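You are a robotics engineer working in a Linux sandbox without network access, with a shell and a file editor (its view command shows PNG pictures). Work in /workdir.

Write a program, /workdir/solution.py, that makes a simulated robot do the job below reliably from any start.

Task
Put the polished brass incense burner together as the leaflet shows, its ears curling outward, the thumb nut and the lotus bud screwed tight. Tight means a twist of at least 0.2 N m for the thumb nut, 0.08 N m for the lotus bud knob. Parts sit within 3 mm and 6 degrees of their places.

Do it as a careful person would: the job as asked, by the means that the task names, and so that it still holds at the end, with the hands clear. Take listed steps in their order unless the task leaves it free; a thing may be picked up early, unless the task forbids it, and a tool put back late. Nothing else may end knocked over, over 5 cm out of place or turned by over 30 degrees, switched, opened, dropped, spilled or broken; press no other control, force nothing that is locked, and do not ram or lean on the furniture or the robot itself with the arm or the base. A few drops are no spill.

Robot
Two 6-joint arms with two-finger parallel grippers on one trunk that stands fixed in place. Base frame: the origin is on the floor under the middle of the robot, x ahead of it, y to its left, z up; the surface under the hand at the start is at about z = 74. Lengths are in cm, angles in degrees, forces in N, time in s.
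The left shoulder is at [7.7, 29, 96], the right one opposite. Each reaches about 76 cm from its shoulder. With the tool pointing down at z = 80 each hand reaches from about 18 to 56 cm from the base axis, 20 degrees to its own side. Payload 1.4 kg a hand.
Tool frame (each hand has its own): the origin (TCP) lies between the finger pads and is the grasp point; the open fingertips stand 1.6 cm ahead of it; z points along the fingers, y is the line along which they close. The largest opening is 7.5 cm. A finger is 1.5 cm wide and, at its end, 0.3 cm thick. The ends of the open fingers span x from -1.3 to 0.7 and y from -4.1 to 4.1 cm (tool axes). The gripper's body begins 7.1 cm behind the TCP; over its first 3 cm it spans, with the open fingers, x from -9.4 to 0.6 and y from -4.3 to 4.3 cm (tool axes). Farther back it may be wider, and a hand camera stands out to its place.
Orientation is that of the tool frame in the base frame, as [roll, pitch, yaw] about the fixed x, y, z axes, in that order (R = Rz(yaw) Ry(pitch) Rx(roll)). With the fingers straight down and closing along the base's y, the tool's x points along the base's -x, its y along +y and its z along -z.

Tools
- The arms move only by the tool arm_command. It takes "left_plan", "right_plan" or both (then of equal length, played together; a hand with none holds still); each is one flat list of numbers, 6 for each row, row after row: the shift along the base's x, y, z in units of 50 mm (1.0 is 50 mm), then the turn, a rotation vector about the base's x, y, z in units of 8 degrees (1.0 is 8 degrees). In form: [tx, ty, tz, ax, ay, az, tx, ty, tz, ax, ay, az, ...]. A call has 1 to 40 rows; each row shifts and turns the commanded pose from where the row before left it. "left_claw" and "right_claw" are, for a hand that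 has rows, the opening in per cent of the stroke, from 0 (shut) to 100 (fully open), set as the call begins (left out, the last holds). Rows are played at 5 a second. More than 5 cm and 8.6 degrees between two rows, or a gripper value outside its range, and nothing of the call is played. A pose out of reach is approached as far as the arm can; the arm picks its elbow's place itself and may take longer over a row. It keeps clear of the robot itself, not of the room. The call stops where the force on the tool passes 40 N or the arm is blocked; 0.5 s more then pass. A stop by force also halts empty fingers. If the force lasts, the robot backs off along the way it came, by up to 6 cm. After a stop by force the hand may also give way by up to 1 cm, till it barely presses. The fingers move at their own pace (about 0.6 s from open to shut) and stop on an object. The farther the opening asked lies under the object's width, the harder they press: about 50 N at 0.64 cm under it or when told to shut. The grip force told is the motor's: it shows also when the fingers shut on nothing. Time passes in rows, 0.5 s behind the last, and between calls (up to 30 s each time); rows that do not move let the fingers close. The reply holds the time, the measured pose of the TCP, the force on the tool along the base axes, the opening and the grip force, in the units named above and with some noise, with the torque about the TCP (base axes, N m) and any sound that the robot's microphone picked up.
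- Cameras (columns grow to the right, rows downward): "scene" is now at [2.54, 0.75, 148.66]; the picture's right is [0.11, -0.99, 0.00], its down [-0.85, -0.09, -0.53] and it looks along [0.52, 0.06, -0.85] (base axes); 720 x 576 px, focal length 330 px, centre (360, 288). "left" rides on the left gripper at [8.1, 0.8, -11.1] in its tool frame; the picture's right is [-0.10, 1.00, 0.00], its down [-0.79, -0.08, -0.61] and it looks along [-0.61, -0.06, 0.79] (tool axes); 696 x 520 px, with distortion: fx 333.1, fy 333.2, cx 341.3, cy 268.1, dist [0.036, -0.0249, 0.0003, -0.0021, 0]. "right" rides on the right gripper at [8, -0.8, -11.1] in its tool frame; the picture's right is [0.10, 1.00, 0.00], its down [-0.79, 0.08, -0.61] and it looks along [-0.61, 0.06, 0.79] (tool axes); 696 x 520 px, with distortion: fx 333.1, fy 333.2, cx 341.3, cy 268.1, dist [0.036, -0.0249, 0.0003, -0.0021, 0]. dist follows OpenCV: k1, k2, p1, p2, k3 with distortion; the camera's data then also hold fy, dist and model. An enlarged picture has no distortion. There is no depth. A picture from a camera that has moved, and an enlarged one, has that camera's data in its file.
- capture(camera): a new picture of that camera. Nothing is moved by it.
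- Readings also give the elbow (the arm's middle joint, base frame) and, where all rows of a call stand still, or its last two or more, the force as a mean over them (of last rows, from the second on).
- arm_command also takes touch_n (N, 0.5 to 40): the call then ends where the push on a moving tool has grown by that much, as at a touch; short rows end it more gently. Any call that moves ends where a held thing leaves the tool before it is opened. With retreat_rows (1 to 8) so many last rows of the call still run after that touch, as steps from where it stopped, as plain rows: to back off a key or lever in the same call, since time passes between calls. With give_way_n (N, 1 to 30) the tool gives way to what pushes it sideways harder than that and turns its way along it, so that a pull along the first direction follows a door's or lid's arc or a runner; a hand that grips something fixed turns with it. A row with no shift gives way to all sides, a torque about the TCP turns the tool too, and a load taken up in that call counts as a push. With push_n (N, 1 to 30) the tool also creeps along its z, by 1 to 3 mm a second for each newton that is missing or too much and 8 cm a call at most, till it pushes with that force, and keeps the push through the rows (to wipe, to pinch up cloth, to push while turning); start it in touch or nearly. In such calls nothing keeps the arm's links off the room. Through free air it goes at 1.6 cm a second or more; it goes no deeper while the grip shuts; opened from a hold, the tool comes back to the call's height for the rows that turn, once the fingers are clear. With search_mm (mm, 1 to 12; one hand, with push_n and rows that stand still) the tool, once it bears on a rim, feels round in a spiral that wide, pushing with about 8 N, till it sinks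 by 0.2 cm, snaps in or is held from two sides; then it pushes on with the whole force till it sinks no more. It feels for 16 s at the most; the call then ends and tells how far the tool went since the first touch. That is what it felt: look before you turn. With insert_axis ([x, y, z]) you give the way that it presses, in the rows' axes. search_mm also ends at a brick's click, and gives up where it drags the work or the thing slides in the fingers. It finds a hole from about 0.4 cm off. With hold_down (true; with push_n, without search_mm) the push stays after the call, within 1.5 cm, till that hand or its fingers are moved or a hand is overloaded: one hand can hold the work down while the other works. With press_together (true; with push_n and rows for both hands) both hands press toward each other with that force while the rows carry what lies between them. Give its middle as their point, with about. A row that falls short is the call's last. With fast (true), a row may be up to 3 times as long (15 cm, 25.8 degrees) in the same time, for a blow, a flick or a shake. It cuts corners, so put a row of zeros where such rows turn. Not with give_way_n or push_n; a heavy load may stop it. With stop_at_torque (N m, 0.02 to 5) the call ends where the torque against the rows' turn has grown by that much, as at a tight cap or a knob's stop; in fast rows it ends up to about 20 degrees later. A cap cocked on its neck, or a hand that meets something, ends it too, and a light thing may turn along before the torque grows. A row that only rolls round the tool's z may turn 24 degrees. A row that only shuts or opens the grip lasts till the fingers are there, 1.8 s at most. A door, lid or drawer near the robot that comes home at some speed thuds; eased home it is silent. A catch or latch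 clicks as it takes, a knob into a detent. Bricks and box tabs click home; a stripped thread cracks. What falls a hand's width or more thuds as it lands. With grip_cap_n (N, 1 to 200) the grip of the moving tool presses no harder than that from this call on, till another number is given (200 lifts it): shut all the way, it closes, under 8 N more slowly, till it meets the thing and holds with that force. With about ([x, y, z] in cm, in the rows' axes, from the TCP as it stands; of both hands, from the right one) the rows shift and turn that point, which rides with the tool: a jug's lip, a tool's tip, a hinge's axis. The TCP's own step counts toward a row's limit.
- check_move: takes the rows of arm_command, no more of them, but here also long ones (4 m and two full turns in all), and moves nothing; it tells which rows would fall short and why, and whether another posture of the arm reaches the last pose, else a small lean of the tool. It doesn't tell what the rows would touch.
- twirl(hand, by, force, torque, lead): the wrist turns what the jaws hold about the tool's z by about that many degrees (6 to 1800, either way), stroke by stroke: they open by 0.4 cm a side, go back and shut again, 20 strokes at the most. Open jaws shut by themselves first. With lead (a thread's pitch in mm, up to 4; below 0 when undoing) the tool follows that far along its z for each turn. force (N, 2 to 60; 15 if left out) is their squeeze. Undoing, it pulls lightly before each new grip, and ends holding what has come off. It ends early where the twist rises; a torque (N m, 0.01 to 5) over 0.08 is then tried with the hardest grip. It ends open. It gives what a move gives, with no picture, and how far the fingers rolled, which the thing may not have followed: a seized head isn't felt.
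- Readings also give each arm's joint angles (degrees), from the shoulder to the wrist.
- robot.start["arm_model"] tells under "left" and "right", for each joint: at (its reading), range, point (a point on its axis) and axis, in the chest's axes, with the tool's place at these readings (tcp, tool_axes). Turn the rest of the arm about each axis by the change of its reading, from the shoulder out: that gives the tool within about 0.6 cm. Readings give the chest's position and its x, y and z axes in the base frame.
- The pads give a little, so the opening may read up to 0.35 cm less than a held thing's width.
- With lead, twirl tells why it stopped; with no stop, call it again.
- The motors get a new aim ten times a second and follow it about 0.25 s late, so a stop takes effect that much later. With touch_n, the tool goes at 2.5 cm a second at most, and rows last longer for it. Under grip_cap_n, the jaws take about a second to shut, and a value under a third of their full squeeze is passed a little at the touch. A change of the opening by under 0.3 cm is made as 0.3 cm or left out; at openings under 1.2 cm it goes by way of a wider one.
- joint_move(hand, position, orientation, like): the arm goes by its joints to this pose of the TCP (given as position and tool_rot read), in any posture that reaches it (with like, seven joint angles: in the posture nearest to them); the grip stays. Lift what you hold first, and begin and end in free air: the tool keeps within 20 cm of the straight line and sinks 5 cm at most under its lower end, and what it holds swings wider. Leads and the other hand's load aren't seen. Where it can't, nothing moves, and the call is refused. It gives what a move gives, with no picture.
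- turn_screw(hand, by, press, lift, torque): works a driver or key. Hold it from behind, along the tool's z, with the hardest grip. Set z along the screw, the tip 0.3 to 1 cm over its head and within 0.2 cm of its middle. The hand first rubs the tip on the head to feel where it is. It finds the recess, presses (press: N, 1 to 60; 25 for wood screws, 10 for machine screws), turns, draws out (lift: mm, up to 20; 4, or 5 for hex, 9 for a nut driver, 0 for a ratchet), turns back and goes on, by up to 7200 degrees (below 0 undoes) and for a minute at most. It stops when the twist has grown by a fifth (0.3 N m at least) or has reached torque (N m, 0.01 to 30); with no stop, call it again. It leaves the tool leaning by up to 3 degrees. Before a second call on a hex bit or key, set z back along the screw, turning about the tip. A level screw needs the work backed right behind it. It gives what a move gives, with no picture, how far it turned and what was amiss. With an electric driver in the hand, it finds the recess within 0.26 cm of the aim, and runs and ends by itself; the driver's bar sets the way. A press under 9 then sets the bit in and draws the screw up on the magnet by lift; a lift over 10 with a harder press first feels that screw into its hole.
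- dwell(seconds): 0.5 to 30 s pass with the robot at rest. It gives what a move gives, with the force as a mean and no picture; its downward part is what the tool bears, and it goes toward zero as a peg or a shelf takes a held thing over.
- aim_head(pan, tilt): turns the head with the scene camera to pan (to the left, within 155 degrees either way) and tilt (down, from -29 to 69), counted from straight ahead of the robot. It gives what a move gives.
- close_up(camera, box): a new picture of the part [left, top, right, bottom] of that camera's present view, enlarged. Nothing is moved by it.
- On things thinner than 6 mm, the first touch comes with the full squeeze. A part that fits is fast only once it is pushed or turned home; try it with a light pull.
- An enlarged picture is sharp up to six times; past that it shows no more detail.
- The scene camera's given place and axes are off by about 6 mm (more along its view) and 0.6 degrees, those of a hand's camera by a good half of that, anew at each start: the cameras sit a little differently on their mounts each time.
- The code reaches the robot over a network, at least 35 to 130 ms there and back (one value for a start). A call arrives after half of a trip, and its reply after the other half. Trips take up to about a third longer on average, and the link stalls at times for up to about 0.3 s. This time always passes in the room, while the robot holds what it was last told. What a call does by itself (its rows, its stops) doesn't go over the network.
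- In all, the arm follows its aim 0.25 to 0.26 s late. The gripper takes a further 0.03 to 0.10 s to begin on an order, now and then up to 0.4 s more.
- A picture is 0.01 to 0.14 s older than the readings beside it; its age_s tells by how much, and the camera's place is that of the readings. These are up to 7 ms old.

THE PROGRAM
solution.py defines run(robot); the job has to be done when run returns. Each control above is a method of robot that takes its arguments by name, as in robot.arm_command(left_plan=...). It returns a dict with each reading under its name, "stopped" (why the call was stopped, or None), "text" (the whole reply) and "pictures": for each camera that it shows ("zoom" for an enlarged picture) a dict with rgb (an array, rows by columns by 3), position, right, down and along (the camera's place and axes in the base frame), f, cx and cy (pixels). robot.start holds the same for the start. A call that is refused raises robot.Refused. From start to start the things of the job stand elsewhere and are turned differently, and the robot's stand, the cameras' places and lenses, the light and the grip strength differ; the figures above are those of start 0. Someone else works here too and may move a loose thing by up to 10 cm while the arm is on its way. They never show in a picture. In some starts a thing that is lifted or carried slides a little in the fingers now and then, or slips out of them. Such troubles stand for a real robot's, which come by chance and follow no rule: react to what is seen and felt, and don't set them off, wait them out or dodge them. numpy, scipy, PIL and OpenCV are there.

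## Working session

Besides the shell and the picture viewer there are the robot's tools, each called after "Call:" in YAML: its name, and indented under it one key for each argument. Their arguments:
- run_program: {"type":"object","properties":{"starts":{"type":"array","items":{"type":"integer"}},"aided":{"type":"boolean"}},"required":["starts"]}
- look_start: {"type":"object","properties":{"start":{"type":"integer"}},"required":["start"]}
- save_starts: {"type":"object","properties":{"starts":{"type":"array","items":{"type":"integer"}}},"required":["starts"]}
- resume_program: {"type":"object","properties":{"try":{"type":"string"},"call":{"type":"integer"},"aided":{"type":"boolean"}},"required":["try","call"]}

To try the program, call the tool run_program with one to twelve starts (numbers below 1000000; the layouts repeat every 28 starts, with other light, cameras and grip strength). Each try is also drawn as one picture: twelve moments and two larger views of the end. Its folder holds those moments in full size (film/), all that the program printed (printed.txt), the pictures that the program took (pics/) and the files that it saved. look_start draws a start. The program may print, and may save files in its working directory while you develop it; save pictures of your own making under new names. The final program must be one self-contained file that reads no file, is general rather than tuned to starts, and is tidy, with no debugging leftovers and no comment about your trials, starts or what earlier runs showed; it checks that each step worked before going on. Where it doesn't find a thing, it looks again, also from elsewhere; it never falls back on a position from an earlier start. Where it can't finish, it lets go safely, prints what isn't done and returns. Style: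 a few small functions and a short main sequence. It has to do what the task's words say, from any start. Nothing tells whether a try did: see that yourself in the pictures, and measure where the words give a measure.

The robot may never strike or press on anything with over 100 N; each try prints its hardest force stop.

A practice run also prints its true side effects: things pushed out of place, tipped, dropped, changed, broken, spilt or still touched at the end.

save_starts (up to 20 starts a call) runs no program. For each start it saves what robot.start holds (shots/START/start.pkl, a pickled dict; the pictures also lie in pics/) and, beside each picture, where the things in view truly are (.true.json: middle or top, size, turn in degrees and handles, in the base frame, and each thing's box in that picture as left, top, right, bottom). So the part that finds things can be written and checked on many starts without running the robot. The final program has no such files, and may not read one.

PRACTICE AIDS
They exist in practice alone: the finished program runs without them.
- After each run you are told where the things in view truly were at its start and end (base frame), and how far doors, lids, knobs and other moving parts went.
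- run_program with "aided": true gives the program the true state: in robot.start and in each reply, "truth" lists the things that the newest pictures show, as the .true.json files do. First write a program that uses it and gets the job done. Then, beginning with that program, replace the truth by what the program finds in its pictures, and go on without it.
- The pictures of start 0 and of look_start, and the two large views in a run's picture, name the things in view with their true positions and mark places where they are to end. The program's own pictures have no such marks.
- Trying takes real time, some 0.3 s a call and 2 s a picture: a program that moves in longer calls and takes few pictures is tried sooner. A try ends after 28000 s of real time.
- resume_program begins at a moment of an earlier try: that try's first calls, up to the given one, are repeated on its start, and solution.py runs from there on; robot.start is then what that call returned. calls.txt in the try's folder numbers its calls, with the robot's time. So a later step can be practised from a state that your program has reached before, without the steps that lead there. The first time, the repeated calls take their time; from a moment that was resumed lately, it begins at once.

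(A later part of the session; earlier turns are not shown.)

```bash
cd /workdir; cat src/e_plan.py src/d_arm.py
```

```text
# Planning grasps

STROKE = 190  # degrees that a part is screwed at one grip
PITCH, THREAD = 0.1, 0.7  # of both threads: a turn, and how high a part sits on its stud before it takes
Plan = namedtuple("Plan", "merit effort regrips hand start take grasp goal")


def opening(part):
    return part.width + 2.2


def handiness(hand, part, poses, grasps, back, up, slack=0):
    """How easily the hand holds the part at each pose (rows) by each grasp (columns), and draws back or goes up from there
    by so much. 1 is ample, below 0 it can't. The fingers may reach below the part by the slack."""
    tools = poses[:, None] @ grasps
    heights = poses[:, 2, :3] @ part.mesh.cloud.T + poses[:, 2, 3:]
    foot = heights.min(1) - slack - 0.25 * (np.ptp(heights, axis=1) < 1.2)
    corners = np.concatenate(fingers(opening(part))).reshape(-1, 3)
    merit = np.minimum(1.2, 4 * ((tools[..., 2, :3] @ corners.T).min(-1) + tools[..., 2, 3] - foot[:, None]))
    merit[(tools[..., 2, 2] > 0) | (norm(tools[..., :3, 3] - hand.base, axis=-1) > 78)] = -1
    for T in (tools, backed(tools, back), *[raised(tools, up)] * (up > 0)):
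        if (merit > 0).any():
            merit[merit > 0] = np.minimum(merit[merit > 0], hand.ease(T[merit > 0]))
    return merit


def seat_handiness(hand, part, seats):
    """The same at the seats. There the wrist keeps to its own side, away from the other hand, and a part that is
    screwed is held from straight above, at the start of a stroke."""
    tools = seats[:, None] @ part.grasps
    inward = -np.sign(hand.base[1]) * (tools[..., 1, :3] @ hand.hub + tools[..., 1, 3] - seats[:, None, 1, 3])
    merit = np.minimum(handiness(hand, part, seats, part.grasps, 3, part.entry + 2), (8 - inward) / 3)
    merit[:, part.for_seat:] = -1
    if part.twist:
        roll = hand.joints(tools.reshape(-1, 4, 4))[:, 5].reshape(merit.shape)
        merit[(part.grasps[:, 2, 2] > -0.999) | (np.abs(np.degrees(roll) + STROKE / 2) > 8)] = -1
    return merit


def roomiest(hand, tree, points, tools, merit, effort, ample):
    """Of the tool poses, the best in merit less effort, once the clearance there and on the way in counts too.
    Gives (merit, effort, index)."""
    best = (-1, 9, 0)
    for i in np.argsort(effort - merit):
        if merit[i] > max(0, best[0] - best[1] + effort[i]):
            room = min(hand.clearance(tree, points, backed(tools[i], back)) - margin for back, margin in ((0, 0.3), (5.5, 1.2))) / ample
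            best = max(best, (min(merit[i], room), effort[i], i), key=lambda b: b[0] - b[1])
    return best


def best_grasp(hand, part, tree, goals, worth, regrips):
    """The hand's best plan to take the part to one of the goals, given their worth for each grasp."""
    starts = np.array(spun(part.T, part.symmetry))
    skew = norm(part.takes[:, :3, 1] - part.grasps[:, :3, 1], axis=1)
    plain = 1.2 / (1 + 4 * skew) - swings(part.takes, part.grasps) * (2 if part.T[2, 2] > 0.7 else 0.3)
    first = np.minimum(handiness(hand, part, starts, part.takes, 5.5, 0), plain)
    wide, narrow = hand.cloud(opening(part)), hand.cloud(part.width + 0.8)
    points, ample = (wide, 2.3) if regrips else (narrow[narrow[:, 2] < -0.5], 0.6)
    best, bound = Plan(-1, 0, regrips, hand, None, None, None, None), np.minimum(first.max(0), worth.max(0))
    leaning, way = 0.2 * (part.grasps[:, 2, 2] + 1), 0.008 * (regrips > 0) * norm(goals[:, :3, 3] - part.middle(), axis=1)
    for j in np.argsort(leaning - bound)[:300]:
        if bound[j] > max(0, best.merit - best.effort + leaning[j]):
            picks, ends = starts @ part.takes[j], goals @ part.grasps[j]
            a = roomiest(hand, tree, wide, picks, first[:, j], hand.effort(picks), 1.0)
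            b = roomiest(hand, tree, points, ends, worth[:, j], way + 0.05 * np.abs(hand.joints(ends)[:, 4:]).sum(1), ample)
            plan = Plan(min(a[0], b[0]), a[1] + b[1] + leaning[j], regrips, hand, starts[a[2]], part.takes[j], part.grasps[j], goals[b[2]])
            if plan.merit > 0 and (best.grasp is None or plan.merit - plan.effort > best.merit - best.effort):
                best = plan
    return best


def settled(part, T):
    """The pose that the part comes to rest in when it is let go on the table at T."""
    rests = [R for mesh, rotation, _ in part.rests if mesh is part.shape for R in resting(mesh, rotation, range(0, 360, 5))]
    rest = min(rests, key=lambda R: norm((R - T)[:3, :3]) + apply(R, part.shape.middle)[2])
    return pose([*apply(T, part.shape.middle)[:2], TABLE]) @ rest


def spread(poses, part, tree, spots):
    """The poses, which are given round the origin, moved to each spot of the table that has room for the part."""
    moved = [pose(spot) @ np.array(poses) for spot in spots if tree.query(spot)[0] > 5 + part.shape.size / 2]
    return np.reshape(moved, (-1, *np.shape(poses)[1:]))


def lay_downs(part, rotations, tree, spots):
    """Poses on bare table in which the part can be set down, turned in one of those ways, and the poses it then rests in."""
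    poses = [T for rotation in rotations for T in resting(part.shape, rotation, range(0, 360, 20))]
    pairs = np.reshape([(T, raised(settled(part, T), -TABLE)) for T in poses], (-1, 2, 4, 4))
    return spread(pairs, part, tree, spots).swapaxes(0, 1)


def nearest_lay_down(hand, tree, spots):
    """The nearest pose on bare table in which the hand can set down what it holds, if need be just as it holds it."""
    part = hand.held
    for rotations, slack in product((part.lays, [(hand.pose() @ inv(hand.grasp))[:3, :3]]), (0, 1)):
        places = raised(lay_downs(part, rotations, tree, spots)[0], slack)
        merit = handiness(hand, part, places, hand.grasp[None], 5.5, 0, slack)[:, 0]
        merit, _, best = roomiest(hand, tree, hand.cloud(opening(part)), places @ hand.grasp, merit, hand.effort(places @ hand.grasp), 2.3)
        if merit > 0.2:
            return raised(places[best], -slack)
    raise Trouble(f"there is no room to set the {part.name} down")


def swing_path(hand, grasp, tree, spots):
    """Tool poses that stand the held ear on its foot, on bare table, and lean it over till it has swung into the grasp."""
    tips = apply(hand.grasp, 1.3 * Z)
    stood, leant, last = (pose(rotation=turn(X, tilt * np.sign(hand.grasp[1, 2])) @ HANGING) @ pose(0.45 * X) for tilt in (0, 30, 45))
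    path = np.array([stood @ hand.grasp, pose(apply(leant, tips) - apply(stood, tips)) @ stood @ hand.grasp, last @ grasp])
    paths = spread([T @ path for T in spun(pose(), ROUND)], hand.held, tree, spots)
    merit = np.min([np.minimum(1, hand.ease(paths[:, k])) for k in range(3)], axis=0)
    merit, _, best = roomiest(hand, tree, hand.cloud(hand.gap), paths[:, 1], merit, hand.effort(paths[:, 0]), 3)
    if merit < 0.1:
        raise Trouble(f"there is no room to swing the {hand.held.name} round")
    return paths[best]


def settable(part, poses):
    """Whether the part can go to its seat from each of the poses: a slot's direction shows only from above."""
    return (poses[..., 2, 2] > 0.8) | (part.symmetry is not BOTH)


def best_plan(part, hands, free, tree, seats, spots, most):
    """The next grasp for one of the free hands. It takes the part to a seat or, where that is too awkward, to a place
    on the table from which either hand gets it there with the fewest new grips; with no more than most, if it can."""
    worth = {hand: seat_handiness(hand, part, seats) for hand in hands}
    plans = [best_grasp(hand, part, tree, seats, worth[hand] * settable(part, part.T), 0) for hand in free]
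    places, rests = lay_downs(part, part.lays, tree, spots)
    if max(plan.merit for plan in plans) < 0.45 and len(places):
        holds = {hand: handiness(hand, part, places, part.grasps, 5.5, 0) for hand in hands}
        takes = {hand: handiness(hand, part, rests, part.takes, 5.5, 0) for hand in hands}
        for regrips in (1, 2, 3):
            value = np.max([np.minimum(takes[hand], worth[hand].max(0)).max(1) for hand in hands], axis=0)
            value *= settable(part, rests) | (regrips > 1)
            worth = {hand: np.minimum(holds[hand], value[:, None]) for hand in hands}
            plans += [best_grasp(hand, part, tree, places, worth[hand], regrips) for hand in free]
            if max(plan.merit for plan in plans) > 0.6:
                break
    plan = max(plans, key=lambda p: min(p.merit, 0.7) - 0.25 * (p.regrips + (p.regrips > most)) - 0.3 * p.effort - 9 * (p.grasp is None))
    dbg('plan', part.name, [round(float(p.merit), 2) for p in plans], plan.hand.side, plan.regrips, *([] if plan.grasp is None else [np.degrees(plan.hand.joints(T @ plan.grasp)).round().astype(int) for T in (plan.start, plan.goal)] + [plan.goal[:3, 3].round(), plan.goal[:3, 2].round(1)]))  # dbg
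    if plan.grasp is None:
        raise Trouble(f"the {part.name} can't be reached")
    return plan


# The arms

STIFFNESS = np.array([80, 80, 80, 10, 10, 10])  # N m a radian
PLAY = np.radians([0.3, 0.8, 0.65, 0.6, 0.5, 0.5])  # how far friction lets each joint rest from its aim
LIMITS = np.radians([[-130, -80, 12, -70, -85, -116], [130, 110, 158, 101, 85, 116]])
FADE = np.array([2.3, -2.0, 1.75, -1.5, 1.25, -1.0, 0.8, -0.55, 0.3, 0])
PALM = Mesh(*[box(10, 8.6, z, z + 1.95, -4.4) for z in (-11, -9.05)], *[box(7, 7, z, z + 3, -4.4) for z in (-20, -17, -14)],
            box(4, 4.6, -14, -9.7, 8.4), box(6, 3, -13, -10, 3.5))
CORNERS = np.array([(x, side * y, z) for side in (-1, 1) for x, y, z in ((-9.4, 4.3, -7.1), (10.4, 2.3, -9.7), (10.4, 2.3, -14),
                                                                         (-7.9, 3.5, -20), (-0.9, 3.5, -20))])
TIPS = np.array([(x, side * y, z) for side in (-1, 1) for x, y, z in ((0, 2.8, 1.5), (-9, 5, -5.7))])
PLATFORM = (16, 85.5)  # x and z of the top front edge of what the arms stand on


class Trouble(Exception):
    """A step that didn't work."""


class Linkage:
    """An arm's geometry. Its angles (radians): heading, shoulder, elbow, wrist pitch, wrist yaw and roll."""

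    def __init__(self, start, side):
        model = start["arm_model"][side]
        p, axis = np.array(model["point"]) + start["chest position"], np.array(model["axis"][6])
        hub = p[6] + axis * ((p[5] - p[6]) @ axis)
        tool = pose(np.add(model["tcp"], start["chest position"]), np.transpose(model["tool_axes"]))
        self.base, self.hub = np.r_[p[0, :2], p[1, 2]], apply(inv(tool), hub)
        self.lengths = norm(np.diff([self.base, p[1], p[3], p[4], hub], axis=0), axis=1)

    def tool(self, q):
        T = pose(self.base)
        for axis, angle, link in zip((Z, Y, Y, Y, X, Z), q, (*np.array([X, Z, Z, Z]) * self.lengths[:, None], 0 * Z, -self.hub)):
            T = T @ pose(rotation=turn(axis, np.degrees(angle))) @ pose(link)
        return T

    def facing(self, T):
        """The turn about the vertical that gives the arm its heading, for one pose or for a stack of them."""
        way = unit((T[..., :3, :3] @ self.hub + T[..., :3, 3] - self.base) * [1, 1, 0])
        return np.stack([way, way[..., [1, 0, 2]] * [-1, 1, 0], 0 * way + Z], -1)

    def angles(self, T):
        """The angles for one pose or for a stack of them."""
        offset, upper, fore, wrist = self.lengths
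        x, y, z = np.moveaxis(T[..., :3, :3] @ self.hub + T[..., :3, 3] - self.base, -1, 0)
        R = np.moveaxis(self.facing(T).swapaxes(-1, -2) @ T[..., :3, :3], (-2, -1), (0, 1))
        pitch, yaw, roll = np.arctan2(R[0, 2], R[2, 2]) % (2 * np.pi), np.arcsin(-R[1, 2].clip(-1, 1)), np.arctan2(R[1, 0], R[1, 1])
        r, z = np.hypot(x, y) - offset - wrist * np.sin(pitch), z - wrist * np.cos(pitch)
        elbow = np.arccos(np.clip((r * r + z * z - upper ** 2 - fore ** 2) / (2 * upper * fore), -1, 1))
        shoulder = np.arctan2(r, z) - np.arctan2(fore * np.sin(elbow), upper + fore * np.cos(elbow))
        return np.stack([np.arctan2(y, x), shoulder, elbow, pitch - shoulder - elbow, yaw, roll], -1)

    def forearm(self, T):
        """Points along the middle of the forearm and of the wrist."""
        q = self.angles(T)
        pitches = np.cumsum(q[1:4])
        r, z = np.cumsum(self.lengths[1:] * [np.sin(pitches), np.cos(pitches)], axis=1) + [[self.lengths[0]], [0]]
        elbow, wrist, hub = self.base + np.c_[r * np.cos(q[0]), r * np.sin(q[0]), z]
        return np.r_[np.linspace(elbow, wrist, 7), np.linspace(wrist, hub, 3)]

    def clearance(self, tree, points, T):
        """How far points of the tool's frame, and the forearm, stay from the points in the tree, up to 4 cm."""
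        return min(4, tree.query(apply(T, points), distance_upper_bound=4)[0].min(),
                   tree.query(self.forearm(T), distance_upper_bound=8)[0].min() - 4)

    def jacobian(self, q):
        T = self.tool(q)
        return np.array([difference(T, self.tool(q + 1e-4 * e)) / 1e-4 for e in np.eye(6)]).T


class Hand(Linkage):
    """An arm with its gripper and camera. Poses given to it and by it are true ones, as the cameras see them."""

    def __init__(self, robot, side):
        super().__init__(robot.start, side)
        self.robot, self.side, self.lens = robot, side, robot.start["pictures"][side]
        self.note(robot.start)
        self.mount = inv(self.read) @ View(self.lens).read
        self.aim, self.droop, self.error = self.angles(self.read), np.zeros(6), np.zeros(6)
        self.held, self.grasp, self.empty_droop = None, None, np.zeros(6)

    def note(self, reply):
        self.read = pose(reply[self.side + "_position"],
                         Rot.from_euler("xyz", reply[self.side + "_tool_rot"], degrees=True).as_matrix())
        self.gap, self.reply = reply[self.side + "_finger_gap"], reply

    def offset(self, T, read, sign):
        """T moved by the error of the readings, which turns with the arm's heading."""
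        facing, T = self.facing(read), T.copy()
        T[..., :3, 3] += facing @ self.error[:3] * sign
        T[..., :3, :3] = facing @ Rot.from_rotvec(sign * self.error[3:]).as_matrix() @ facing.swapaxes(-1, -2) @ T[..., :3, :3]
        return T

    def pose(self):
        return self.offset(self.read, self.read, 1)

    def joints(self, T):
        """The joint readings at which the tool is truly at T."""
        return self.angles(self.offset(T, self.offset(T, self.offset(T, T, -1), -1), -1))

    def ease(self, T):
        """How far the poses are from the arm's limits, from the table and from the robot's own platform; 1 is ample."""
        q = np.stack([self.angles(T), self.joints(T)])
        room = np.degrees(np.minimum(q - LIMITS[0] - np.radians([0, 0, 12, 0, 0, 0]), LIMITS[1] - q)).min((0, -1))
        x, y, z = np.moveaxis(T[..., :3, :3] @ np.r_[TIPS, CORNERS].T + T[..., :3, 3:], -2, 0)
        away = np.hypot(x - self.base[0], y - self.base[1]).min(-1)
        above = np.maximum(x - PLATFORM[0], z - PLATFORM[1]).min(-1)
        return np.min([room / 12, z[..., len(TIPS):].min(-1) - TABLE - 0.7, (away - 12) / 4, (above - 1) / 2], axis=0)

    def effort(self, T):
        """How far the joints have to go to the poses."""
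        return 0.1 * np.abs(self.joints(T) - self.aim).sum(-1)

    def cloud(self, gap):
        """Points on the gripper and on what it holds, in the tool's frame."""
        load = [apply(inv(self.grasp), self.held.shape.cloud)] if self.held else []
        return np.concatenate([Mesh(*fingers(gap)).cloud, PALM.cloud, *load])

    def bearing(self, T, point, load):
        """What the joint aims need on top to bear a load (N) that hangs at a point of the tool's frame."""
        return self.jacobian(self.joints(T)).T @ np.r_[Z, np.cross(T[:3, :3] @ point, Z)] * load / 100 / STIFFNESS

    def aim_for(self, T):
        """The joint aims that bring the tool to T under its load."""
        extra = self.bearing(T, apply(inv(self.grasp), self.held.shape.middle), self.held.weight) if self.held else 0
        return np.clip(self.joints(T) + self.droop + extra, *LIMITS)

    def shake(self, q):
        """A step of every joint through its friction, signed so that the tool stays nearly still."""
        steps = PLAY * (np.indices([2] * 6).reshape(6, -1).T * 2 - 1)[32:]
        return steps[norm(steps @ self.jacobian(q)[:3].T, axis=1).argmin()]

    def call(self, control, **arguments):
        try:
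            self.note(getattr(self.robot, control)(**arguments))
        except self.robot.Refused as refusal:
            raise Trouble(f"the {self.side} arm refused a move ({refusal})")

    def play(self, aims, gap=None, **options):
        """Plays joint aims, one a row, the fingers going to the gap. Tells whether an asked-for stop ended it."""
        if gap is not None:
            options[self.side + "_claw"] = float(np.clip(gap / 0.075, 0, 100))
        path = [self.aim]
        for q in np.clip(aims, *LIMITS):
            step = norm(difference(self.tool(path[-1]), self.tool(q)).reshape(2, 3), axis=1) / [4.5, np.radians(8.2)]
            path += list(np.linspace(path[-1], q, int(step.max() / (3 if "fast" in options else 1)) + 2)[1:])
        for first in range(1, len(path), 40):
            batch = path[first:first + 40]
            tools = [self.tool(q) for q in (self.aim, *batch)]
            rows = np.array([difference(A, B) for A, B in zip(tools, tools[1:])]) / np.repeat([5, np.radians(8)], 3)
            self.call("arm_command", **{self.side + "_plan": rows.ravel().tolist()}, **options)
            self.aim = self.angles(self.read) if self.reply["stopped"] else batch[-1]
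            dbg_reply(self)  # dbg
            if self.reply["stopped"] and "torque" not in self.reply["stopped"]:
                raise Trouble(f"the {self.side} arm was {self.reply['stopped']}")
            if self.reply["stopped"]:
                return True
        return False

    def paced(self, poses, step):
        """Joint aims along the poses that start and end gently, at most step cm apart."""
        aims = np.array([self.aim, *map(self.aim_for, poses)])
        tools = [self.tool(q) for q in aims]
        moves = np.array([difference(A, B) for A, B in zip(tools, tools[1:])])
        way = np.cumsum(np.r_[0, np.maximum(norm(moves[:, :3], axis=1) / step, np.degrees(norm(moves[:, 3:], axis=1)) / 7) + 1e-6])
        count = int(way[-1]) + 4
        speed = np.minimum(1, np.minimum(np.arange(1, count + 1), np.arange(count, 0, -1)) / 3)
        return np.array([np.interp(np.cumsum(speed) / speed.sum() * way[-1], way, q) for q in aims.T]).T

    def settle(self, aims):
        """Plays the aims and shakes the joints loose at the last."""
        self.play([*aims, *(aims[-1] + FADE[:, None] * self.shake(aims[-1]))])

    def move(self, poses, step=2.5, gain=1.0):
        """Goes along the poses. That share of what it then misses the last by is learnt as droop."""
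        self.settle(self.paced(poses, step))
        miss = np.clip(self.joints(poses[-1]), *LIMITS) - self.angles(self.read)
        if gain and np.abs(miss).max() > np.radians(6):
            dbg('held up', np.degrees(miss), np.degrees(self.aim), self.reply[self.side + '_ft_force'], self.read[:3, 3])  # dbg
            raise Trouble(f"the {self.side} arm is held up on its way")
        self.droop = np.clip(self.droop + gain * miss, -0.045, 0.045)

    def height(self, seat):
        """How far the held part is over the seat."""
        return (self.pose() @ inv(self.grasp) - seat)[2, 3]

    def line(self, T):
        start = self.pose()
        return [nudged(start, t * difference(start, T)) for t in (0.25, 0.5, 0.75, 1)]

    def reach(self, T, within=0.1, step=1.5):
        for gain in (0.8, 0.5, 0.4):
            self.move(self.line(T), step, gain)
            if norm(difference(self.pose(), T) * [1, 1, 0.5, 6, 6, 6]) < within:
                break

    def rub(self, T, radius=0.5, press=2):
        """Presses the held part lightly down and goes round the pose in a spiral that ends in its middle."""
        ways, push = np.sqrt(np.r_[0, np.linspace(0, 1, 28), 0]), self.bearing(T, inv(self.grasp)[:3, 3], -press)
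        self.settle([self.aim_for(pose(radius * way * turn(Z, 1080 * way) @ X) @ T) + push for way in ways])

    def grip(self, gap, force=200):
        self.play([self.aim] * 5, gap, grip_cap_n=force)

    def holds(self, part):
        return part.thinnest - 0.45 < self.gap < part.width + 0.4 and self.reply[self.side + "_gripper_force"] > 10

    def check_grip(self, part):
        if not self.holds(part):
            self.call("dwell", seconds=1)
        if not self.holds(part):
            dbg('no grip', self.gap, self.reply[self.side + "_gripper_force"], self.reply[self.side + "_ft_force"])  # dbg
            raise Trouble(f"the {part.name} is not in the fingers")

    def take(self, part, grasp):
        self.held, self.grasp, self.empty_droop = part, grasp, self.droop.copy()

    def unload(self):
        self.held, self.droop = None, self.empty_droop

    def picture(self, points, margin):
        """An enlarged picture that holds the points, with margin cm round them."""
        local = apply(inv(self.pose() @ self.mount), points)
        size, f = np.array(self.lens["rgb"].shape[1::-1]), self.lens["f"]
        uv = np.clip(f * local[:, :2] / np.maximum(local[:, 2:], 3) + [self.lens["cx"], self.lens["cy"]], 0, size)
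        scale = f / local[:, 2].mean()
        half = size * np.clip((np.maximum(np.ptp(uv, axis=0) / 2 + margin * scale, 5.5 * scale) / size).max(), 1 / 12, 0.5)
        middle = np.clip((uv.min(0) + uv.max(0)) / 2, half, size - half)
        view = View(self.robot.close_up(camera=self.side, box=np.r_[middle - half, middle + half].astype(int).tolist())["pictures"]["zoom"])
        view.T = self.pose() @ self.mount
        view.fingers = Rider(view, Mesh(*fingers(self.gap)), self.pose())
        view.gap = self.gap  # dbg
        return view

    def learn(self, view):
        """Takes the error of the readings from a view whose true pose has been found."""
        self.error = (difference(self.read, view.fingers.T).reshape(2, 3) @ self.facing(self.read)).ravel()

    def calibrate(self):
        """Finds where the camera sits on the gripper, from its picture of the open fingers."""
        view = self.picture(apply(self.pose(), [(0, -3, -1), (0, 3, 1)]), 2.5)
        body = Body(view.fingers.mesh)
        body.T = likeliest(view, body, [pose(d * view.T[:3, 2]) @ self.pose() for d in np.arange(-1, 1.1, 0.25)], (), 1.2)[0]
        if fit([view], [body], {body: doubt(0.3, 0.3, 0.3, 0.3)}, (), (8, 5, 3)).share > 0.6:
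            self.mount = inv(body.T) @ view.T
        dbg('calibrate', self.side, (inv(self.pose()) @ body.T)[:3, 3])  # dbg
```

```bash
cd /workdir; cat src/f_job.py
```

```text
# The job

WORK = pose([28.3, -8.5, TABLE], turn(Z, 116))  # the plinth's pose at which the hands reach every seat
TRIES = [np.r_[shift * turn(Z, way) @ X, 0, 0, np.radians(yaw)]  # steps from a seat at which a part is let down in turn
         for shift, way, yaw in ((0, 0, 0), (0.04, 0, 0), (0.16, 116, 4), (0.16, 296, -4), (0.16, 26, -4), (0.16, 206, 4))]


def aimed(place, yaw, lean=0):
    """The tool pointing down at a place, leaning forward along the yaw."""
    return pose(place, turn(Z, yaw) @ turn(Y, -lean) @ DOWN)


def levelled(T, height):
    return pose([*T[:2, 3], height], turn(Z, np.degrees(np.arctan2(T[1, 0], T[0, 0]))))


class Job:
    def __init__(self, robot):
        self.robot, self.parts = robot, burner()
        self.hands = [Hand(robot, side) for side in ("left", "right")]
        self.plinth, self.built, self.holders, self.spots = self.parts[0], [], [], []
        self.placed = None  # once the part in work has been let go on the burner: the hand, and the seat on the part's base

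    def other(self, hand):
        return self.hands[hand is self.hands[0]]

    def around(self, *but):
        return [body for body in self.parts + self.holders if body.T is not None and body not in but]

    def obstacles(self, but, *points):
        return cKDTree(np.concatenate([np.zeros((1, 3)), *points, *[body.cloud() for body in self.around(but)]]))

    def on_burner(self, T):
        return bool(self.built) and T is not None and norm((T - self.plinth.T)[:2, 3]) < 9 and T[2, 3] > TABLE + 1.5

    def seats(self, part):
        """The poses that the part may end in."""
        if part is self.plinth:
            return np.array([WORK])
        taken = [p.T[:3, 3] for p in self.built if p.shape.size == part.shape.size]
        seats = [T @ part.seat for T in spun(part.base.T, ROUND if part.symmetry is ROUND else BOTH)]
        return np.array([T for T in seats if all(norm(T[:3, 3] - p) > 3 for p in taken)])

    def plan(self, part, free, regrips=3):
        return best_plan(part, self.hands, free, self.obstacles(part), self.seats(part), self.spots, regrips)

    # Moving through the air

    def travel(self, hand, goal):
        """Goes to the goal by the joints, in an arch high enough to clear what stands on the table."""
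        other = self.other(hand)
        tree, points = self.obstacles(hand.held, apply(other.pose(), other.cloud(other.gap))), hand.cloud(hand.gap)
        t = np.linspace(0, 1, 21)
        share = np.clip(1.3 * t - 0.15, 0, 1)[:, None]
        level = [hand.tool(q) for q in (1 - share) * hand.angles(hand.pose()) + share * hand.angles(goal)]
        enough = min(2.5, *[0.8 * hand.clearance(tree, points, T) for T in (level[0], goal)])
        paths = []
        for height in (0, 3, 6, 9, 12, 16):
            arch = [raised(T, height * min(1, 5 * s, 5 - 5 * s)) for T, s in zip(level, t)]
            arch = [hand.tool(np.clip(hand.angles(T), *LIMITS)) for T in arch[1:-1]] + [goal]
            room = min(min(hand.clearance(tree, points, T), apply(T, points)[:, 2].min() - TABLE - 0.5) for T in arch[1:-2])
            paths.append((min(enough, room) - height / 1000, arch))
        dbg('travel', hand.side, goal[:3, 3], np.degrees(hand.joints(goal)).round(), [round(float(p[0]), 1) for p in paths], level=2)  # dbg
        hand.move(max(paths, key=lambda path: path[0])[1], 2.5 if hand.held else 4)

    def park(self, hand, elsewhere=False):
        """Takes the hand out of the head's sight of the table."""
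        side = np.sign(hand.base[1])
        T = aimed([16, 56 * side, 102], 68 * side) if elsewhere else aimed([26, 44 * side, 98], 30 * side)
        if norm(difference(hand.pose(), T)[:3]) > 6:
            self.travel(hand, T)

    def lookout(self, hand, lean=45):
        """The hand's pose beside the burner in which its camera looks across at it."""
        side, middle = np.sign(hand.base[1]), (self.plinth.T if self.built else WORK)[:3, 3]
        poses = [about(middle, turn(Z, -side * swing)) @ aimed(middle + [4, 22 * side, 21], -93 * side, lean) for swing in within(30)]
        return poses[np.argmax(np.minimum(hand.ease(np.array(poses)), 0.7) - np.abs(within(30)) / 100)]

    def watch(self, hand, lean=45):
        T = self.lookout(hand, lean)
        if norm(difference(hand.pose(), T) * [1, 1, 1, 10, 10, 10]) > 4.5:
            self.travel(hand, T)
            hand.grip(7.5)

    # Seeing

    def find_burner(self, view, mask):
        """Finds the burner, as far as it is built, and moves what is on it along."""
        parts = self.built + [part for part in self.parts if part not in self.built and self.placed and self.on_burner(part.T)]
        local = [inv(self.plinth.T) @ part.T for part in parts]
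        whole = Mesh(*[apply(T, stack) for T, part in zip(local, self.built) for stack in part.shape.stacks])
        _, found = find(view, mask, [(whole, UP, ROUND)], Body(whole, self.plinth.T))
        if found is not None:
            found = min(spun(levelled(found, TABLE), BOTH), key=lambda T: norm(difference(T, self.plinth.T)))
            dbg('burner', dd(self.plinth.T, found))  # dbg
            for T, part in zip(local, parts):
                part.T = found @ T
        for part in parts:
            mask[silhouette(view, part, 0.5)] = 0

    def survey(self, elsewhere=False):
        """Finds the burner and the loose parts from the head."""
        for hand in self.hands:
            self.park(hand, elsewhere)
        view = head_view(self.robot)
        mask, self.spots = brass(view), bare_spots(view)
        if self.built:
            self.find_burner(view, mask)
        loose = [part for part in self.parts if part not in self.built]
        for part in sorted(loose, key=lambda p: (-max(p.shape.breadth, 3), p is loose[0])):
            mesh, T = find(view, mask, part.rests, part)
            if T is not None or not self.on_burner(part.T):
                part.mesh, part.T = mesh, T
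        dbg_view('survey', [view], self.around())  # dbg
        dbg('survey', len(self.spots), [(p.name[:6], None if p.T is None else p.middle().round().tolist() + [round(float(p.T[2, 2]), 2)]) for p in self.parts if p not in self.built])  # dbg

    def search(self, part):
        """Looks with each hand's camera for a part that the head doesn't see."""
        for hand in self.hands:
            if part.T is None:
                self.park(self.other(hand))
                self.watch(hand, 20)
                view = hand.picture(apply(WORK, [(0, 0, 0), (-3, -6, 0)]), 15)
                if self.built:
                    register(view, self.built, [], 3)
                mask = brass(view)
                for body in self.around():
                    mask[silhouette(view, body, 0.6)] = 0
                part.mesh, part.T = find(view, mask, part.rests, part)
                dbg_view('search', [view], self.around())  # dbg
        if part.T is None:
            raise Trouble(f"the {part.name} is not in sight")

    def look(self, hand, part, radius=3.5):
        """Finds a standing part, and with it the hand's own true pose, in the hand's picture."""
        view = hand.picture(part.cloud(), radius)
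        others = [body for body in self.around(part) if norm(body.middle() - part.middle()) < 14]
        register(view, [part], others, radius)
        if part.symmetry is BOTH and settable(part, part.T):
            part.T = likeliest(view, part, spun(part.T, within(85)), [view.fingers], 0.1)[0]
        loose = {view: doubt(1, 1, 2, 2), part: doubt(0.2, 0.2, 5 if part.base else 0.2, 5)}
        shown = fit([view], [part], loose, [view.fingers, *others], (10, 6, 4, 2.5)).share
        dbg_view('look ' + part.name, [view], [part], others)  # dbg
        dbg('look', part.name, round(shown, 2), 'jump', dd(hand.pose(), view.fingers.T), 'part', part.middle(), part.T[:3, 2], dbg_truth(self, part))  # dbg
        if shown < 0.56:
            raise Trouble(f"the {part.name} is not where it was")
        hand.learn(view)

    def observe(self, hand, part, radius):
        """Finds the part, held over the burner or standing on it, in the pictures of both hands."""
        helper, before = self.other(hand), hand.pose()
        if hand.held:
            hand.check_grip(part)
            part.T = before @ inv(hand.grasp)
        points = np.concatenate([part.cloud(), part.base.cloud()])
        own = hand.picture(points, radius)
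        side = helper.picture(points if part.symmetry is ROUND else np.concatenate([points, self.plinth.cloud()]), radius)
        built = sorted(self.built, key=lambda body: body is not part.base)
        burner = [Body(body.mesh, body.T) for body in built]
        seen = Body(part.mesh, part.T)
        match = locate(own, side, seen, burner, bool(hand.held), radius)
        seen.name = part.name  # dbg
        dbg_view('observe ' + part.name, [own, side], [seen, *burner], [own.fingers])  # dbg
        dbg('observe', match.of_views, match.of_bodies[:2], 'jump', dd(before, own.fingers.T), 'slid', dd(inv(hand.grasp), inv(own.fingers.T) @ seen.T) if hand.held else '')  # dbg
        if match.of_views.min() < 0.52 or match.of_bodies[0] < 0.4:
            raise Trouble(f"the {part.name} is not seen where it should be")
        for body, fitted in zip([part, *built], [seen, *burner]):
            body.T = fitted.T
        hand.learn(own)
        helper.learn(side)
        if hand.held:
            hand.grasp = inv(part.T) @ hand.pose()

    # Taking and setting down

    def pick(self, part, regrips=3):
        """Grips the part with the hand that is better placed. Gives the plan."""
        self.search(part)
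        plan = self.plan(part, self.hands, regrips)
        hand = plan.hand
        self.park(self.other(hand))
        hand.grip(opening(part))
        for _ in range(4):
            self.travel(hand, backed(plan.start @ plan.take, 5.5))
            self.look(hand, part)
            plan = self.plan(part, [hand], regrips)
            off = difference(hand.pose(), backed(plan.start @ plan.take, 5.5))
            if norm(off[:3]) < 2.5 and norm(off[3:]) < 0.25:
                break
        else:
            raise Trouble(f"the hand doesn't come to rest over the {part.name}")
        part.T = plan.start
        hand.reach(backed(part.T @ plan.take, 2.5), 0.4)
        self.look(hand, part, 1.2)
        hand.reach(part.T @ plan.take, 0.2)
        if np.ptp(part.cloud()[:, 2]) < 1.2:
            hand.move([raised(part.T @ plan.take, -0.5)], gain=0)
        hand.grip(0)
        dbg('grip', part.name, hand.gap, hand.reply[hand.side + '_gripper_force'], dd(part.T @ plan.take, hand.pose()))  # dbg
        hand.check_grip(part)
        if part.mesh is not part.shape:
            self.holders.append(Body(Mesh(HOLDER), part.T))
        part.mesh = part.shape
        hand.take(part, plan.take if swings(plan.take, plan.grasp) else plan.grasp)
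        return plan

    def lift(self, hand, height):
        hand.move(hand.line(raised(hand.pose(), height)), 1)
        dbg('lift', hand.gap, np.degrees(hand.droop - hand.empty_droop))  # dbg
        hand.check_grip(hand.held)

    def release(self, hand):
        """Lets go of a part that has come to rest, and draws back."""
        part, T = hand.held, hand.pose()
        part.T = T @ inv(hand.grasp)
        hand.unload()
        hand.move([T], gain=0)
        hand.grip(part.width + 1.2)
        hand.move(hand.line(backed(hand.pose(), 5.5)), 1.5)

    def sink(self, hand, seat, depth):
        """Lets the held part straight down till it is depth cm over the seat, or till it catches. Gives its height."""
        above, step = hand.height(seat), np.clip(hand.held.entry / 3, 0.6, 1.2) if depth >= 0 else 1.2
        while True:
            goal = max(above - step, depth - 0.4)
            hand.move(hand.line(raised(seat, goal) @ hand.grasp), 0.25, gain=0)
            above = hand.height(seat)
            dbg('   sink', round(goal, 2), dd(seat, hand.pose() @ inv(hand.grasp)), hand.gap)  # dbg
            if above < depth + 0.1 or above > goal + 0.55 * step:
                return above

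    def swing(self, hand, grasp):
        """Swings the held ear round between the fingers into the grasp."""
        first, *path = swing_path(hand, grasp, self.obstacles(hand.held), self.spots)
        self.travel(hand, raised(first, 3))
        self.sink(hand, first @ inv(hand.grasp), -3)
        table = (hand.pose() - first)[2, 3]
        hand.move([raised(first, table)], gain=0)
        hand.grip(0, 8)
        hand.move([raised(T, table - 0.2) for T in path], 0.5, gain=0)
        hand.grip(0)
        dbg('swing', table, dd(raised(path[-1], table), hand.pose()), hand.gap)  # dbg
        hand.grasp = grasp
        self.lift(hand, 4)

    def put_down(self, hand, goal):
        """Sets the held part down on the table."""
        part = hand.held
        self.park(self.other(hand))
        self.travel(hand, raised(goal @ hand.grasp, 3))
        self.sink(hand, goal, -3)
        self.release(hand)
        part.T = settled(part, part.T)
        self.look(hand, part, 2.5)

    def let_go(self, hand):
        """Leaves the hand empty and drawn back. What it still holds is set down on the table first."""
        part = hand.held
        if part and hand.holds(part) and part.lays:
            self.lift(hand, 2 + part.entry * self.on_burner(hand.pose() @ inv(hand.grasp)))
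            self.put_down(hand, nearest_lay_down(hand, self.obstacles(part), self.spots))
        elif part and hand.holds(part):
            self.release(hand)
        elif part or hand.gap < 7:
            if part:
                hand.unload()
            hand.grip(min(7.5, hand.gap + 1.5))
            hand.move(hand.line(backed(hand.pose(), 3)), 1.5, gain=0)

    def fetch(self, part):
        """Gets the part into a hand in a grasp that suits its seat, setting it down and gripping anew on the way if need be."""
        regrips = 3
        for _ in range(6):
            plan = self.pick(part, regrips)
            self.lift(plan.hand, 4 + part.entry * self.on_burner(part.T))
            if swings(plan.take, plan.grasp):
                self.swing(plan.hand, plan.grasp)
            if plan.regrips == 0:
                return plan
            self.put_down(plan.hand, plan.goal)
            regrips = plan.regrips - 1
        raise Trouble(f"no grip on the {part.name} suits its seat")

    # Building

    def plinth_miss(self):
        """How far the plinth is from its working place, 10 degrees counting as 1.5 cm."""
        self.search(self.plinth)
        self.plinth.T = min(spun(levelled(self.plinth.T, TABLE), BOTH), key=lambda T: norm(difference(T, WORK)))
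        return norm(difference(self.plinth.T, WORK) * [1, 1, 0, 0, 0, 9])

    def drag(self, hand, goal):
        """Takes the tool to the goal, aiming beyond it by as much as its load holds it back."""
        lag = np.zeros(3)
        for _ in range(3):
            hand.move(hand.line(pose(lag) @ goal), 1.2, gain=0)
            lag = np.clip(lag + 0.7 * (goal - hand.pose())[:3, 3] * [1, 1, 0], -3, 3)
        dbg('drag', dd(goal, hand.pose()), lag)  # dbg

    def bring_plinth(self):
        """Slides the plinth to where both hands reach over it, bearing most of its weight."""
        for allowed in (1.5, 2.2, 2.8):
            if self.plinth_miss() < allowed:
                return
            hand, start = self.pick(self.plinth).hand, self.plinth.T
            for T in (pose([WORK[0, 3], *start[1:3, 3]], start[:3, :3]), WORK):
                self.drag(hand, T @ hand.grasp)
            self.release(hand)
            self.survey()
        if self.plinth_miss() > 3:
            raise Trouble("the plinth doesn't get to where the hands reach over it")

    def align(self, hand, seat):
        """Brings the held part just over its seat."""
        part = hand.held
        goal = raised(seat, part.entry + 0.7)
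        for _ in range(4):
            hand.reach(goal @ hand.grasp, 0.15)
            self.observe(hand, part, 1.2)
            miss = difference(part.T, goal)
            dbg('   miss', miss[:3], np.degrees(miss[3:]))  # dbg
            if norm(miss[:3]) < 0.4 and norm(miss[3:]) < 0.04:
                return
        raise Trouble(f"the {part.name} doesn't stay over its place")

    def feel_in(self, hand, seat):
        """Lets the held part down into its seat, or onto the start of its thread. Where it catches, it is rubbed round
        lightly, then lifted a little and tried beside."""
        part, depth, above = hand.held, THREAD * (hand.held.twist > 0), hand.held.entry - 0.15
        for T in (nudged(seat, step) for step in TRIES):
            hand.reach(raised(T, above + 0.35) @ hand.grasp, 0.1)
            above = self.sink(hand, T, depth)
            if above > depth + 0.12:
                hand.rub(raised(T, above) @ hand.grasp)
                dbg('   rub', dd(seat, hand.pose() @ inv(hand.grasp)))  # dbg
                self.sink(hand, T, depth)
            self.observe(hand, part, 0.8)
            dbg('   seated', dd(seat, part.T), dbg_truth(self, part))  # dbg
            above = hand.height(seat)
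            if norm((part.T - seat)[:2, 3]) > 0.6:
                break
            if above < depth + min(0.35, (part.entry - depth) / 2):
                return
        raise Trouble(f"the {part.name} doesn't go in")

    def sweep(self, hand, part, seat):
        """Turns the hand over the seat to learn what keeps it on the thread's axis through a stroke.
        Gives the joint aims for an angle of the stroke, a height over the seat and a push."""
        stations, extra = (STROKE, STROKE / 2, 0), []
        for angle in stations:
            T = raised(spun(seat, [-angle])[0], part.entry + 1.5)
            hand.move([T @ hand.grasp])
            self.observe(hand, part, 1.5)
            extra.append(hand.aim_for(T @ hand.grasp) - hand.angles(T @ hand.grasp))
        grasp, extra = hand.grasp, np.polyfit(stations, extra, 2)

        def aim(angle, height, press=0):
            T = raised(spun(seat, [-angle])[0], height) @ grasp
            return hand.angles(T) + np.polyval(extra, angle) + hand.bearing(T, apply(inv(grasp), 0 * Z), -press)
        return aim

    def stroke(self, hand, part, aim, height, degrees, twist):
        """Grips, presses and turns. Gives how far it turned before the twist stopped it."""
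        press = part.press if height < THREAD / 2 else LIGHT
        hand.play([aim(0, height)] * 4, gap=0)
        hand.check_grip(part)
        hand.play([aim(0, height, share * press) for share in (0.4, 0.8, 1)])
        angles = np.linspace(0, degrees, int(degrees / 7.2) + 1)
        if hand.play([aim(angle, height, press) for angle in angles], stop_at_torque=twist):
            degrees = min(degrees - 1, degrees - np.degrees(aim(degrees, height) - hand.aim)[5])
        dbg('   stroke', round(height, 2), round(degrees), hand.reply[hand.side + '_ft_force'], hand.reply[hand.side + '_torque'], hand.gap, dbg_truth(self, part))  # dbg
        hand.play([aim(degrees, height)] * 2)
        return degrees

    def swing_back(self, hand, part, aim, height, degrees):
        """Lets go after a stroke and turns back, over the part."""
        hand.play([aim(degrees, height + up) for up in (0, 0, 0, 0.9, 1.8)], gap=part.width + 1.2)
        hand.play([aim(angle, height + 1.8) for angle in np.linspace(degrees, 0, int(abs(degrees) / 18) + 2)], fast=True)

    def screw(self, hand, part, seat, aim):
        """Turns the part down its thread till its twist stops two strokes running, then gives it a firm last turn."""
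        stops, height = 0, max(0, (part.T - seat)[2, 3])
        for count in range(1, 25):
            if not hand.holds(part):
                hand.settle([aim(0, height + up) for up in (1.8, 1.2, 0.6, 0)])
            degrees = self.stroke(hand, part, aim, height, *((45, 1.5 * part.twist) if stops == 2 else (STROKE, part.twist)))
            self.swing_back(hand, part, aim, height, degrees)
            height = max(0, height - PITCH * degrees / 360)
            part.T = raised(seat, height)
            if stops == 2:
                return hand.move(hand.line(backed(hand.pose(), 3.5)), 1.5)
            stops = stops + 1 if degrees < (60 if stops else STROKE) else 0
            if count % 7 == 0:
                self.observe(hand, part, 1)
                height = max(0, (part.T - seat)[2, 3])
                dbg('   height', dd(seat, part.T))  # dbg
                if height > THREAD - 0.15:
                    raise Trouble(f"the {part.name} doesn't go down its thread")
        raise Trouble(f"the {part.name} doesn't get tight")

    def confirm(self, hand, part, seat):
        """Checks that the part, let go, sits in its seat."""
        self.observe(hand, part, 1.5)
        miss, self.placed = difference(seat, part.T), None
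        dbg('   confirm', dd(seat, part.T), dbg_truth(self, part))  # dbg
        if norm(miss[:2]) > 0.6 or miss[2] > 0.3 or norm(miss[3:5]) > 0.12:
            raise Trouble(f"the {part.name} doesn't sit in its place")
        part.T = levelled(part.T, part.T[2, 3])

    def approach(self, hand, part, seat):
        self.travel(hand, raised(seat, part.entry + 2.5) @ hand.grasp)
        self.watch(self.other(hand))
        self.observe(hand, part, 4)

    def insert(self, hand, part, seat):
        """Puts the held part in its seat, or on the start of its thread. Gives the aims for its strokes."""
        for tries_left in (2, 1, 0):
            try:
                self.approach(hand, part, seat)
                aim = self.sweep(hand, part, seat) if part.twist else None
                self.align(hand, seat)
                self.feel_in(hand, seat)
                return aim
            except Trouble as trouble:
                dbg('AGAIN', trouble)  # dbg
                if not (tries_left and hand.holds(part)):
                    raise trouble
                self.lift(hand, max(1, part.entry + 2 - hand.height(seat)))

    def install(self, part):
        plan = self.fetch(part)
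        hand, seat = plan.hand, plan.goal
        aim = self.insert(hand, part, seat)
        self.placed = hand, inv(part.base.T) @ seat
        if part.twist:
            hand.unload()
            self.screw(hand, part, seat, aim)
        else:
            self.release(hand)
        self.confirm(hand, part, seat)

    def resume(self, part):
        """Goes on with a part that has been let go on the burner. If one like it lies on the table, that is taken next."""
        placed = hand, _ = self.placed
        seat = part.base.T @ placed[1]
        if not self.on_burner(part.T):
            self.placed, part.mesh, part.T = None, part.shape, seat
        hand.grip(opening(part))
        self.approach(hand, part, seat)
        if part.twist and norm((part.T - seat)[:3, 3]) < THREAD + 0.1:
            self.placed = placed
            self.screw(hand, part, seat, self.sweep(hand, part, seat))
        self.confirm(hand, part, seat)
```

```bash
cd /workdir; cat src/g_run.py src/d_b_sight.py
```

```text
def build(job, part):
    """Puts one part in its place, with a fresh look and a new try after each step that fails. Tells whether it worked."""
    for attempt in range(8):
        try:
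            if attempt:
                for hand in job.hands:
                    job.let_go(hand)
                job.survey(elsewhere=attempt % 3 == 2)
            if part is job.plinth:
                job.bring_plinth()
            elif job.placed:
                job.resume(part)
            else:
                job.install(part)
            job.built.append(part)
            checkpoint(job, part.name.replace(' ', '_'))  # dbg
            return True
        except Trouble as trouble:
            print(f"Trying again: {trouble}.")
            dbg('TROUBLE', trouble)  # dbg
    return False


def clear_hands(job):
    for hand in job.hands:
        for step in (job.let_go, job.park):
            try:
                step(hand)
            except Trouble as trouble:
                print(f"While drawing back, {trouble}.")


def run(robot):
    job = Job(robot)
    job.survey()
    for hand in job.hands:
        hand.calibrate()
    checkpoint(job, 'survey')  # dbg
    for part in job.parts:
        if not build(job, part):
            break
    clear_hands(job)
    undone = [part.name for part in job.parts if part not in job.built]
    print("Not in place: " + ", ".join(undone) + "." if undone else "The incense burner is put together.")


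# Seeing from the hands

LEEWAY = doubt(1, 1, 3, 3)  # of a hand view's pose


def shifted(view, bodies, others, starts, radius):
    """The view's poses, each shifted to where the bodies' edges match best, the likeliest first."""
    view.T, tries = starts[len(starts) // 2], []
    edges = outline(view, bodies, others)
    for view.T in starts:
        score, shift = best_shift(view, bodies[0], edges, radius)
        tries.append((score, pose(-shift) @ view.T))
    return [T for _, T in sorted(tries, key=lambda t: -t[0])]


def register(view, bodies, others, radius, side=None, load=None):
    """Finds a hand view's true pose from bodies whose places are known, and from its hand's load as a side view shows it."""
    start, others, steps = view.T, [view.fingers, *others], np.linspace(-1, 1, 7) * radius
    carried = [Body(load.mesh, load.T)] if load else []

    def guesses():
        turns = [about(bodies[0].middle(), turn(Z, 2.5 * a) @ turn(start[:3, 0], 1.2 * b)) for a in steps for b in steps[::3]]
        starts = [T @ pose(0.65 * d * start[:3, 2]) @ start for T in turns for d in steps]
        yield from shifted(view, bodies, [load] * len(carried) + others, starts, radius)[:4]
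        if load:
            ray = unit(carried[0].middle() - side.T[:3, 3])
            _, shift = best_shift(side, carried[0], outline(side, carried, bodies), radius)
            yield from shifted(view, bodies, [load, *others], [pose(shift + 0.6 * d * ray) @ start for d in steps], 0.1 * radius)[:2]

    best_fit(*(([view, side], [load, *bodies]) if load else ([view], bodies)), view, guesses(), LEEWAY, others, (20, 12, 6, 3))


def see_held(view, part):
    """Finds how the part lies in the fingers, which it may have slid or swung in."""
    pads, start = view.fingers.T @ pose(PAD * Z), part.T

    def guesses():
        swings = [pads @ pose(rotation=turn(Y, angle)) @ inv(pads) @ start for angle in range(-24, 25, 8)]
        yield from likeliest(view, part, [raised(T, -drop) for T in swings for drop in (0, 0.7, 1.4)], [view.fingers], 1)[:3]

    best_fit([view], [part], part, guesses(), doubt(0.3, 0.3, 4, 4), [view.fingers], (14, 8, 4))
    return Rider(view, part.mesh, part.T)


def locate(own, side, part, burner, held, radius):
    """Finds the true poses of a part at the burner and of the views of both hands. The burner's first body stays where it is."""
    register(side, burner, [own.fingers, part], max(radius, 2.5))
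    if held:
        load = see_held(own, part)
        register(own, burner, [], radius, side, load)
        part.T = load.T
    else:
        register(own, [*burner, part], [], radius)
    loose = {own: LEEWAY, side: LEEWAY, part: doubt(0.3, 0.3, 3, 3), **{body: doubt(0.1, 0.1, 0.5, 2) for body in burner[1:]}}
    return fit([own, side], [part, *burner], loose, [own.fingers, side.fingers], (14, 8, 4, 2.5))
```

```bash
cd /workdir; ls runs/036_start0 runs/036_start0/pics | head -60; cat runs/036_start0/log.txt | cut -c1-220 | head -60; cat tools/exp4.py; cat src/x_dbg.py
```

```text
runs/036_start0:
calls.txt
d001_look_first_ear.jpg
d001_look_first_ear.pkl
d002_look_first_ear.jpg
d002_look_first_ear.pkl
film
film.png
log.txt
pics
printed.txt
solution.py

runs/036_start0/pics:
336_zoom.json
336_zoom.png
339_zoom.json
339_zoom.png
[284 16s] plan first ear [-1.0, 0.11, -1.0, 1.11] right 1 [  2  25 111  33 -12 -23] [ 15  23 116  32 -12 -26] [ 38. -28.  74.] [-0.9  0.5  0. ]
      . travel right [ 36.75 -29.18  81.37] [  1.  15. 109.  44. -12. -24.] [2.5, 2.5, 2.5, 2.5, 2.5, 2.5]
      .    guesses [0.07 0.07 0.8 ] [-158. -156.  192.]
[287 29s] look first ear 0.82 jump [-0.39  0.91  1.49  1.66  0.87 -1.03] part [ 38.98 -31.29  74.7 ] [-0.69  0.72 -0.03] 
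[287 45s] plan first ear [0.17, 1.02] right 1 [  2  28 111  29  -9 -24] [ 14  26 116  28 -10 -28] [ 38. -28.  74.] [-0.9  0.5  0. ]
      .    guesses [0.73] [158.]
[289 55s] look first ear 0.76 jump [ 0.1  -0.28  0.06  0.46  0.26 -0.07] part [ 39.02 -31.28  74.66] [-0.69  0.73 -0.04] 
[292 60s] grip first ear 0.0 38.4 [ 0.47  0.07  0.1   0.28 -0.99  0.17]
[293 61s] no grip 0.0 38.1 [-0.9, 0.0, 3.9]
[293 61s] TROUBLE the first ear is not in the fingers
def run(robot):
    robot = _Counted(robot)
    job = restore(robot, STATE); _CALLS[0]=284
    for h in job.hands: h.note(robot.start)
    try: job.install(job.parts[4])
    except Trouble as t: dbg('TROUBLE',t)


import time as _time, pickle as _pickle
np.set_printoptions(suppress=True, linewidth=220, precision=2)
_N = [0]; _LOG = open('log.txt', 'w'); _T0 = _time.time(); _CALLS = [0]
def dd(A, B):
    d = difference(A, B); return np.r_[d[:3], np.degrees(d[3:])]
def dbg(*a, level=1):
    print(f'[{_CALLS[0]} {_time.time()-_T0:.0f}s]', *a, file=_LOG, flush=True) if level == 1 else print('      .', *a, file=_LOG, flush=True)
def dbg_reply(hand):
    r = hand.reply
    odd = [k for k in r if not k.startswith(('left', 'right', 'chest', 'head')) and k not in ('stopped', 'text', 'time_s', 'truth', 'pictures')]
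    if odd or r['stopped']: dbg('REPLY', r['stopped'], [(k, r[k]) for k in odd])
def dbg_view(tag, views, bodies, others=()):
    ims = []
    for view in views:
        im = view.rgb.astype(np.uint8); o = [*bodies, *others] + ([view.fingers] if hasattr(view, 'fingers') else [])
        for b in bodies:
            P, D = visible(view, b, o, 400)
            if len(P) < 1: continue
            for p, _, oo, ss in zip(*nearest_edges(view, b, P, D, 2.5)):
                cv2.circle(im, tuple(np.round(p * 16).astype(int).tolist()), 14, (0, 255, 255) if abs(oo) < 1.5 and ss > .3 else (255, 0, 255), -1, cv2.LINE_AA, 4)
        ims.append(im[::-1, ::-1] if hasattr(view, 'fingers') else im)
    _N[0] += 1; name = f"d{_N[0]:03d}_{tag.replace(' ', '_')}"
    h = min(len(i) for i in ims); cv2.imwrite(name + '.jpg', np.hstack([i[:h] for i in ims])[..., ::-1], [1, 88])
    _pickle.dump(dict(call=_CALLS[0], views=[(v.T, v.read, v.f, v.centre, v.call, (v.fingers.T, v.gap) if hasattr(v, 'fingers') else None) for v in views], bodies=[(getattr(b, 'name', None) or _NAMES.get(len(b.mesh.faces), ''), b.T) for b in bodies]), open(name + '.pkl', 'wb'))
class _Counted:
    def __init__(s, r): s._r = r
    def __getattr__(s, k):
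        f = getattr(s._r, k)
        if k in ('start', 'Refused'): return f
        def g(**a):
            _CALLS[0] += 1; return f(**a)
        return g
_vi = View.__init__
def _view_init(s, p): _vi(s, p); s.call = _CALLS[0]
View.__init__ = _view_init
def checkpoint(job, name):
    st = dict(call=_CALLS[0], built=[p.name for p in job.built], parts=[(p.T, [r[0] for r in p.rests].index(p.mesh) if p.mesh is not p.shape else -1) for p in job.parts], holders=[b.T for b in job.holders], spots=job.spots,
              hands=[{k: (v.name if isinstance(v, Part) else v) for k, v in h.__dict__.items() if k not in ('robot', 'reply', 'lens')} for h in job.hands],
              lens=[{k: (v if k != 'rgb' else v.shape) for k, v in h.lens.items()} for h in job.hands])
    _pickle.dump(st, open(f'ck_{name}.pkl', 'wb')); dbg('CHECKPOINT', name, 'call', _CALLS[0])
def restore(robot, st):
    job = Job.__new__(Job); job.robot, job.parts = robot, burner(); by = {p.name: p for p in job.parts}; job.plinth = job.parts[0]; job.placed = None; _CALLS[0] = st['call']
    for p, (T, h) in zip(job.parts, st['parts']):
        p.T = T; p.mesh = p.shape if h < 0 else p.rests[h][0]
    job.built = [by[n] for n in st['built']]; job.holders = [Body(Mesh(HOLDER), T) for T in st['holders']]; job.spots = st['spots']; job.hands = []
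    for d, lens in zip(st['hands'], st['lens']):
        h = Hand.__new__(Hand); h.__dict__.update(d); h.robot = robot; h.lens = {**lens, 'rgb': np.zeros(lens['rgb'])}; h.held = by.get(h.held); job.hands.append(h)
    return job
_NAMES = {len(p.shape.faces): p.name for p in burner()}
def dbg_truth(job, part):
    if 'truth' not in job.robot.start: return ''
    t = job.robot.capture(camera='right')['truth']; f = lambda n: min([x for x in t if n in x['name']], key=lambda x: norm(x['centre'] - part.middle()), default=None)
    return [x and (x['centre'], x['tilt'], x['yaw']) for x in (f(part.name.split()[-1]), f(part.base.name))]
```

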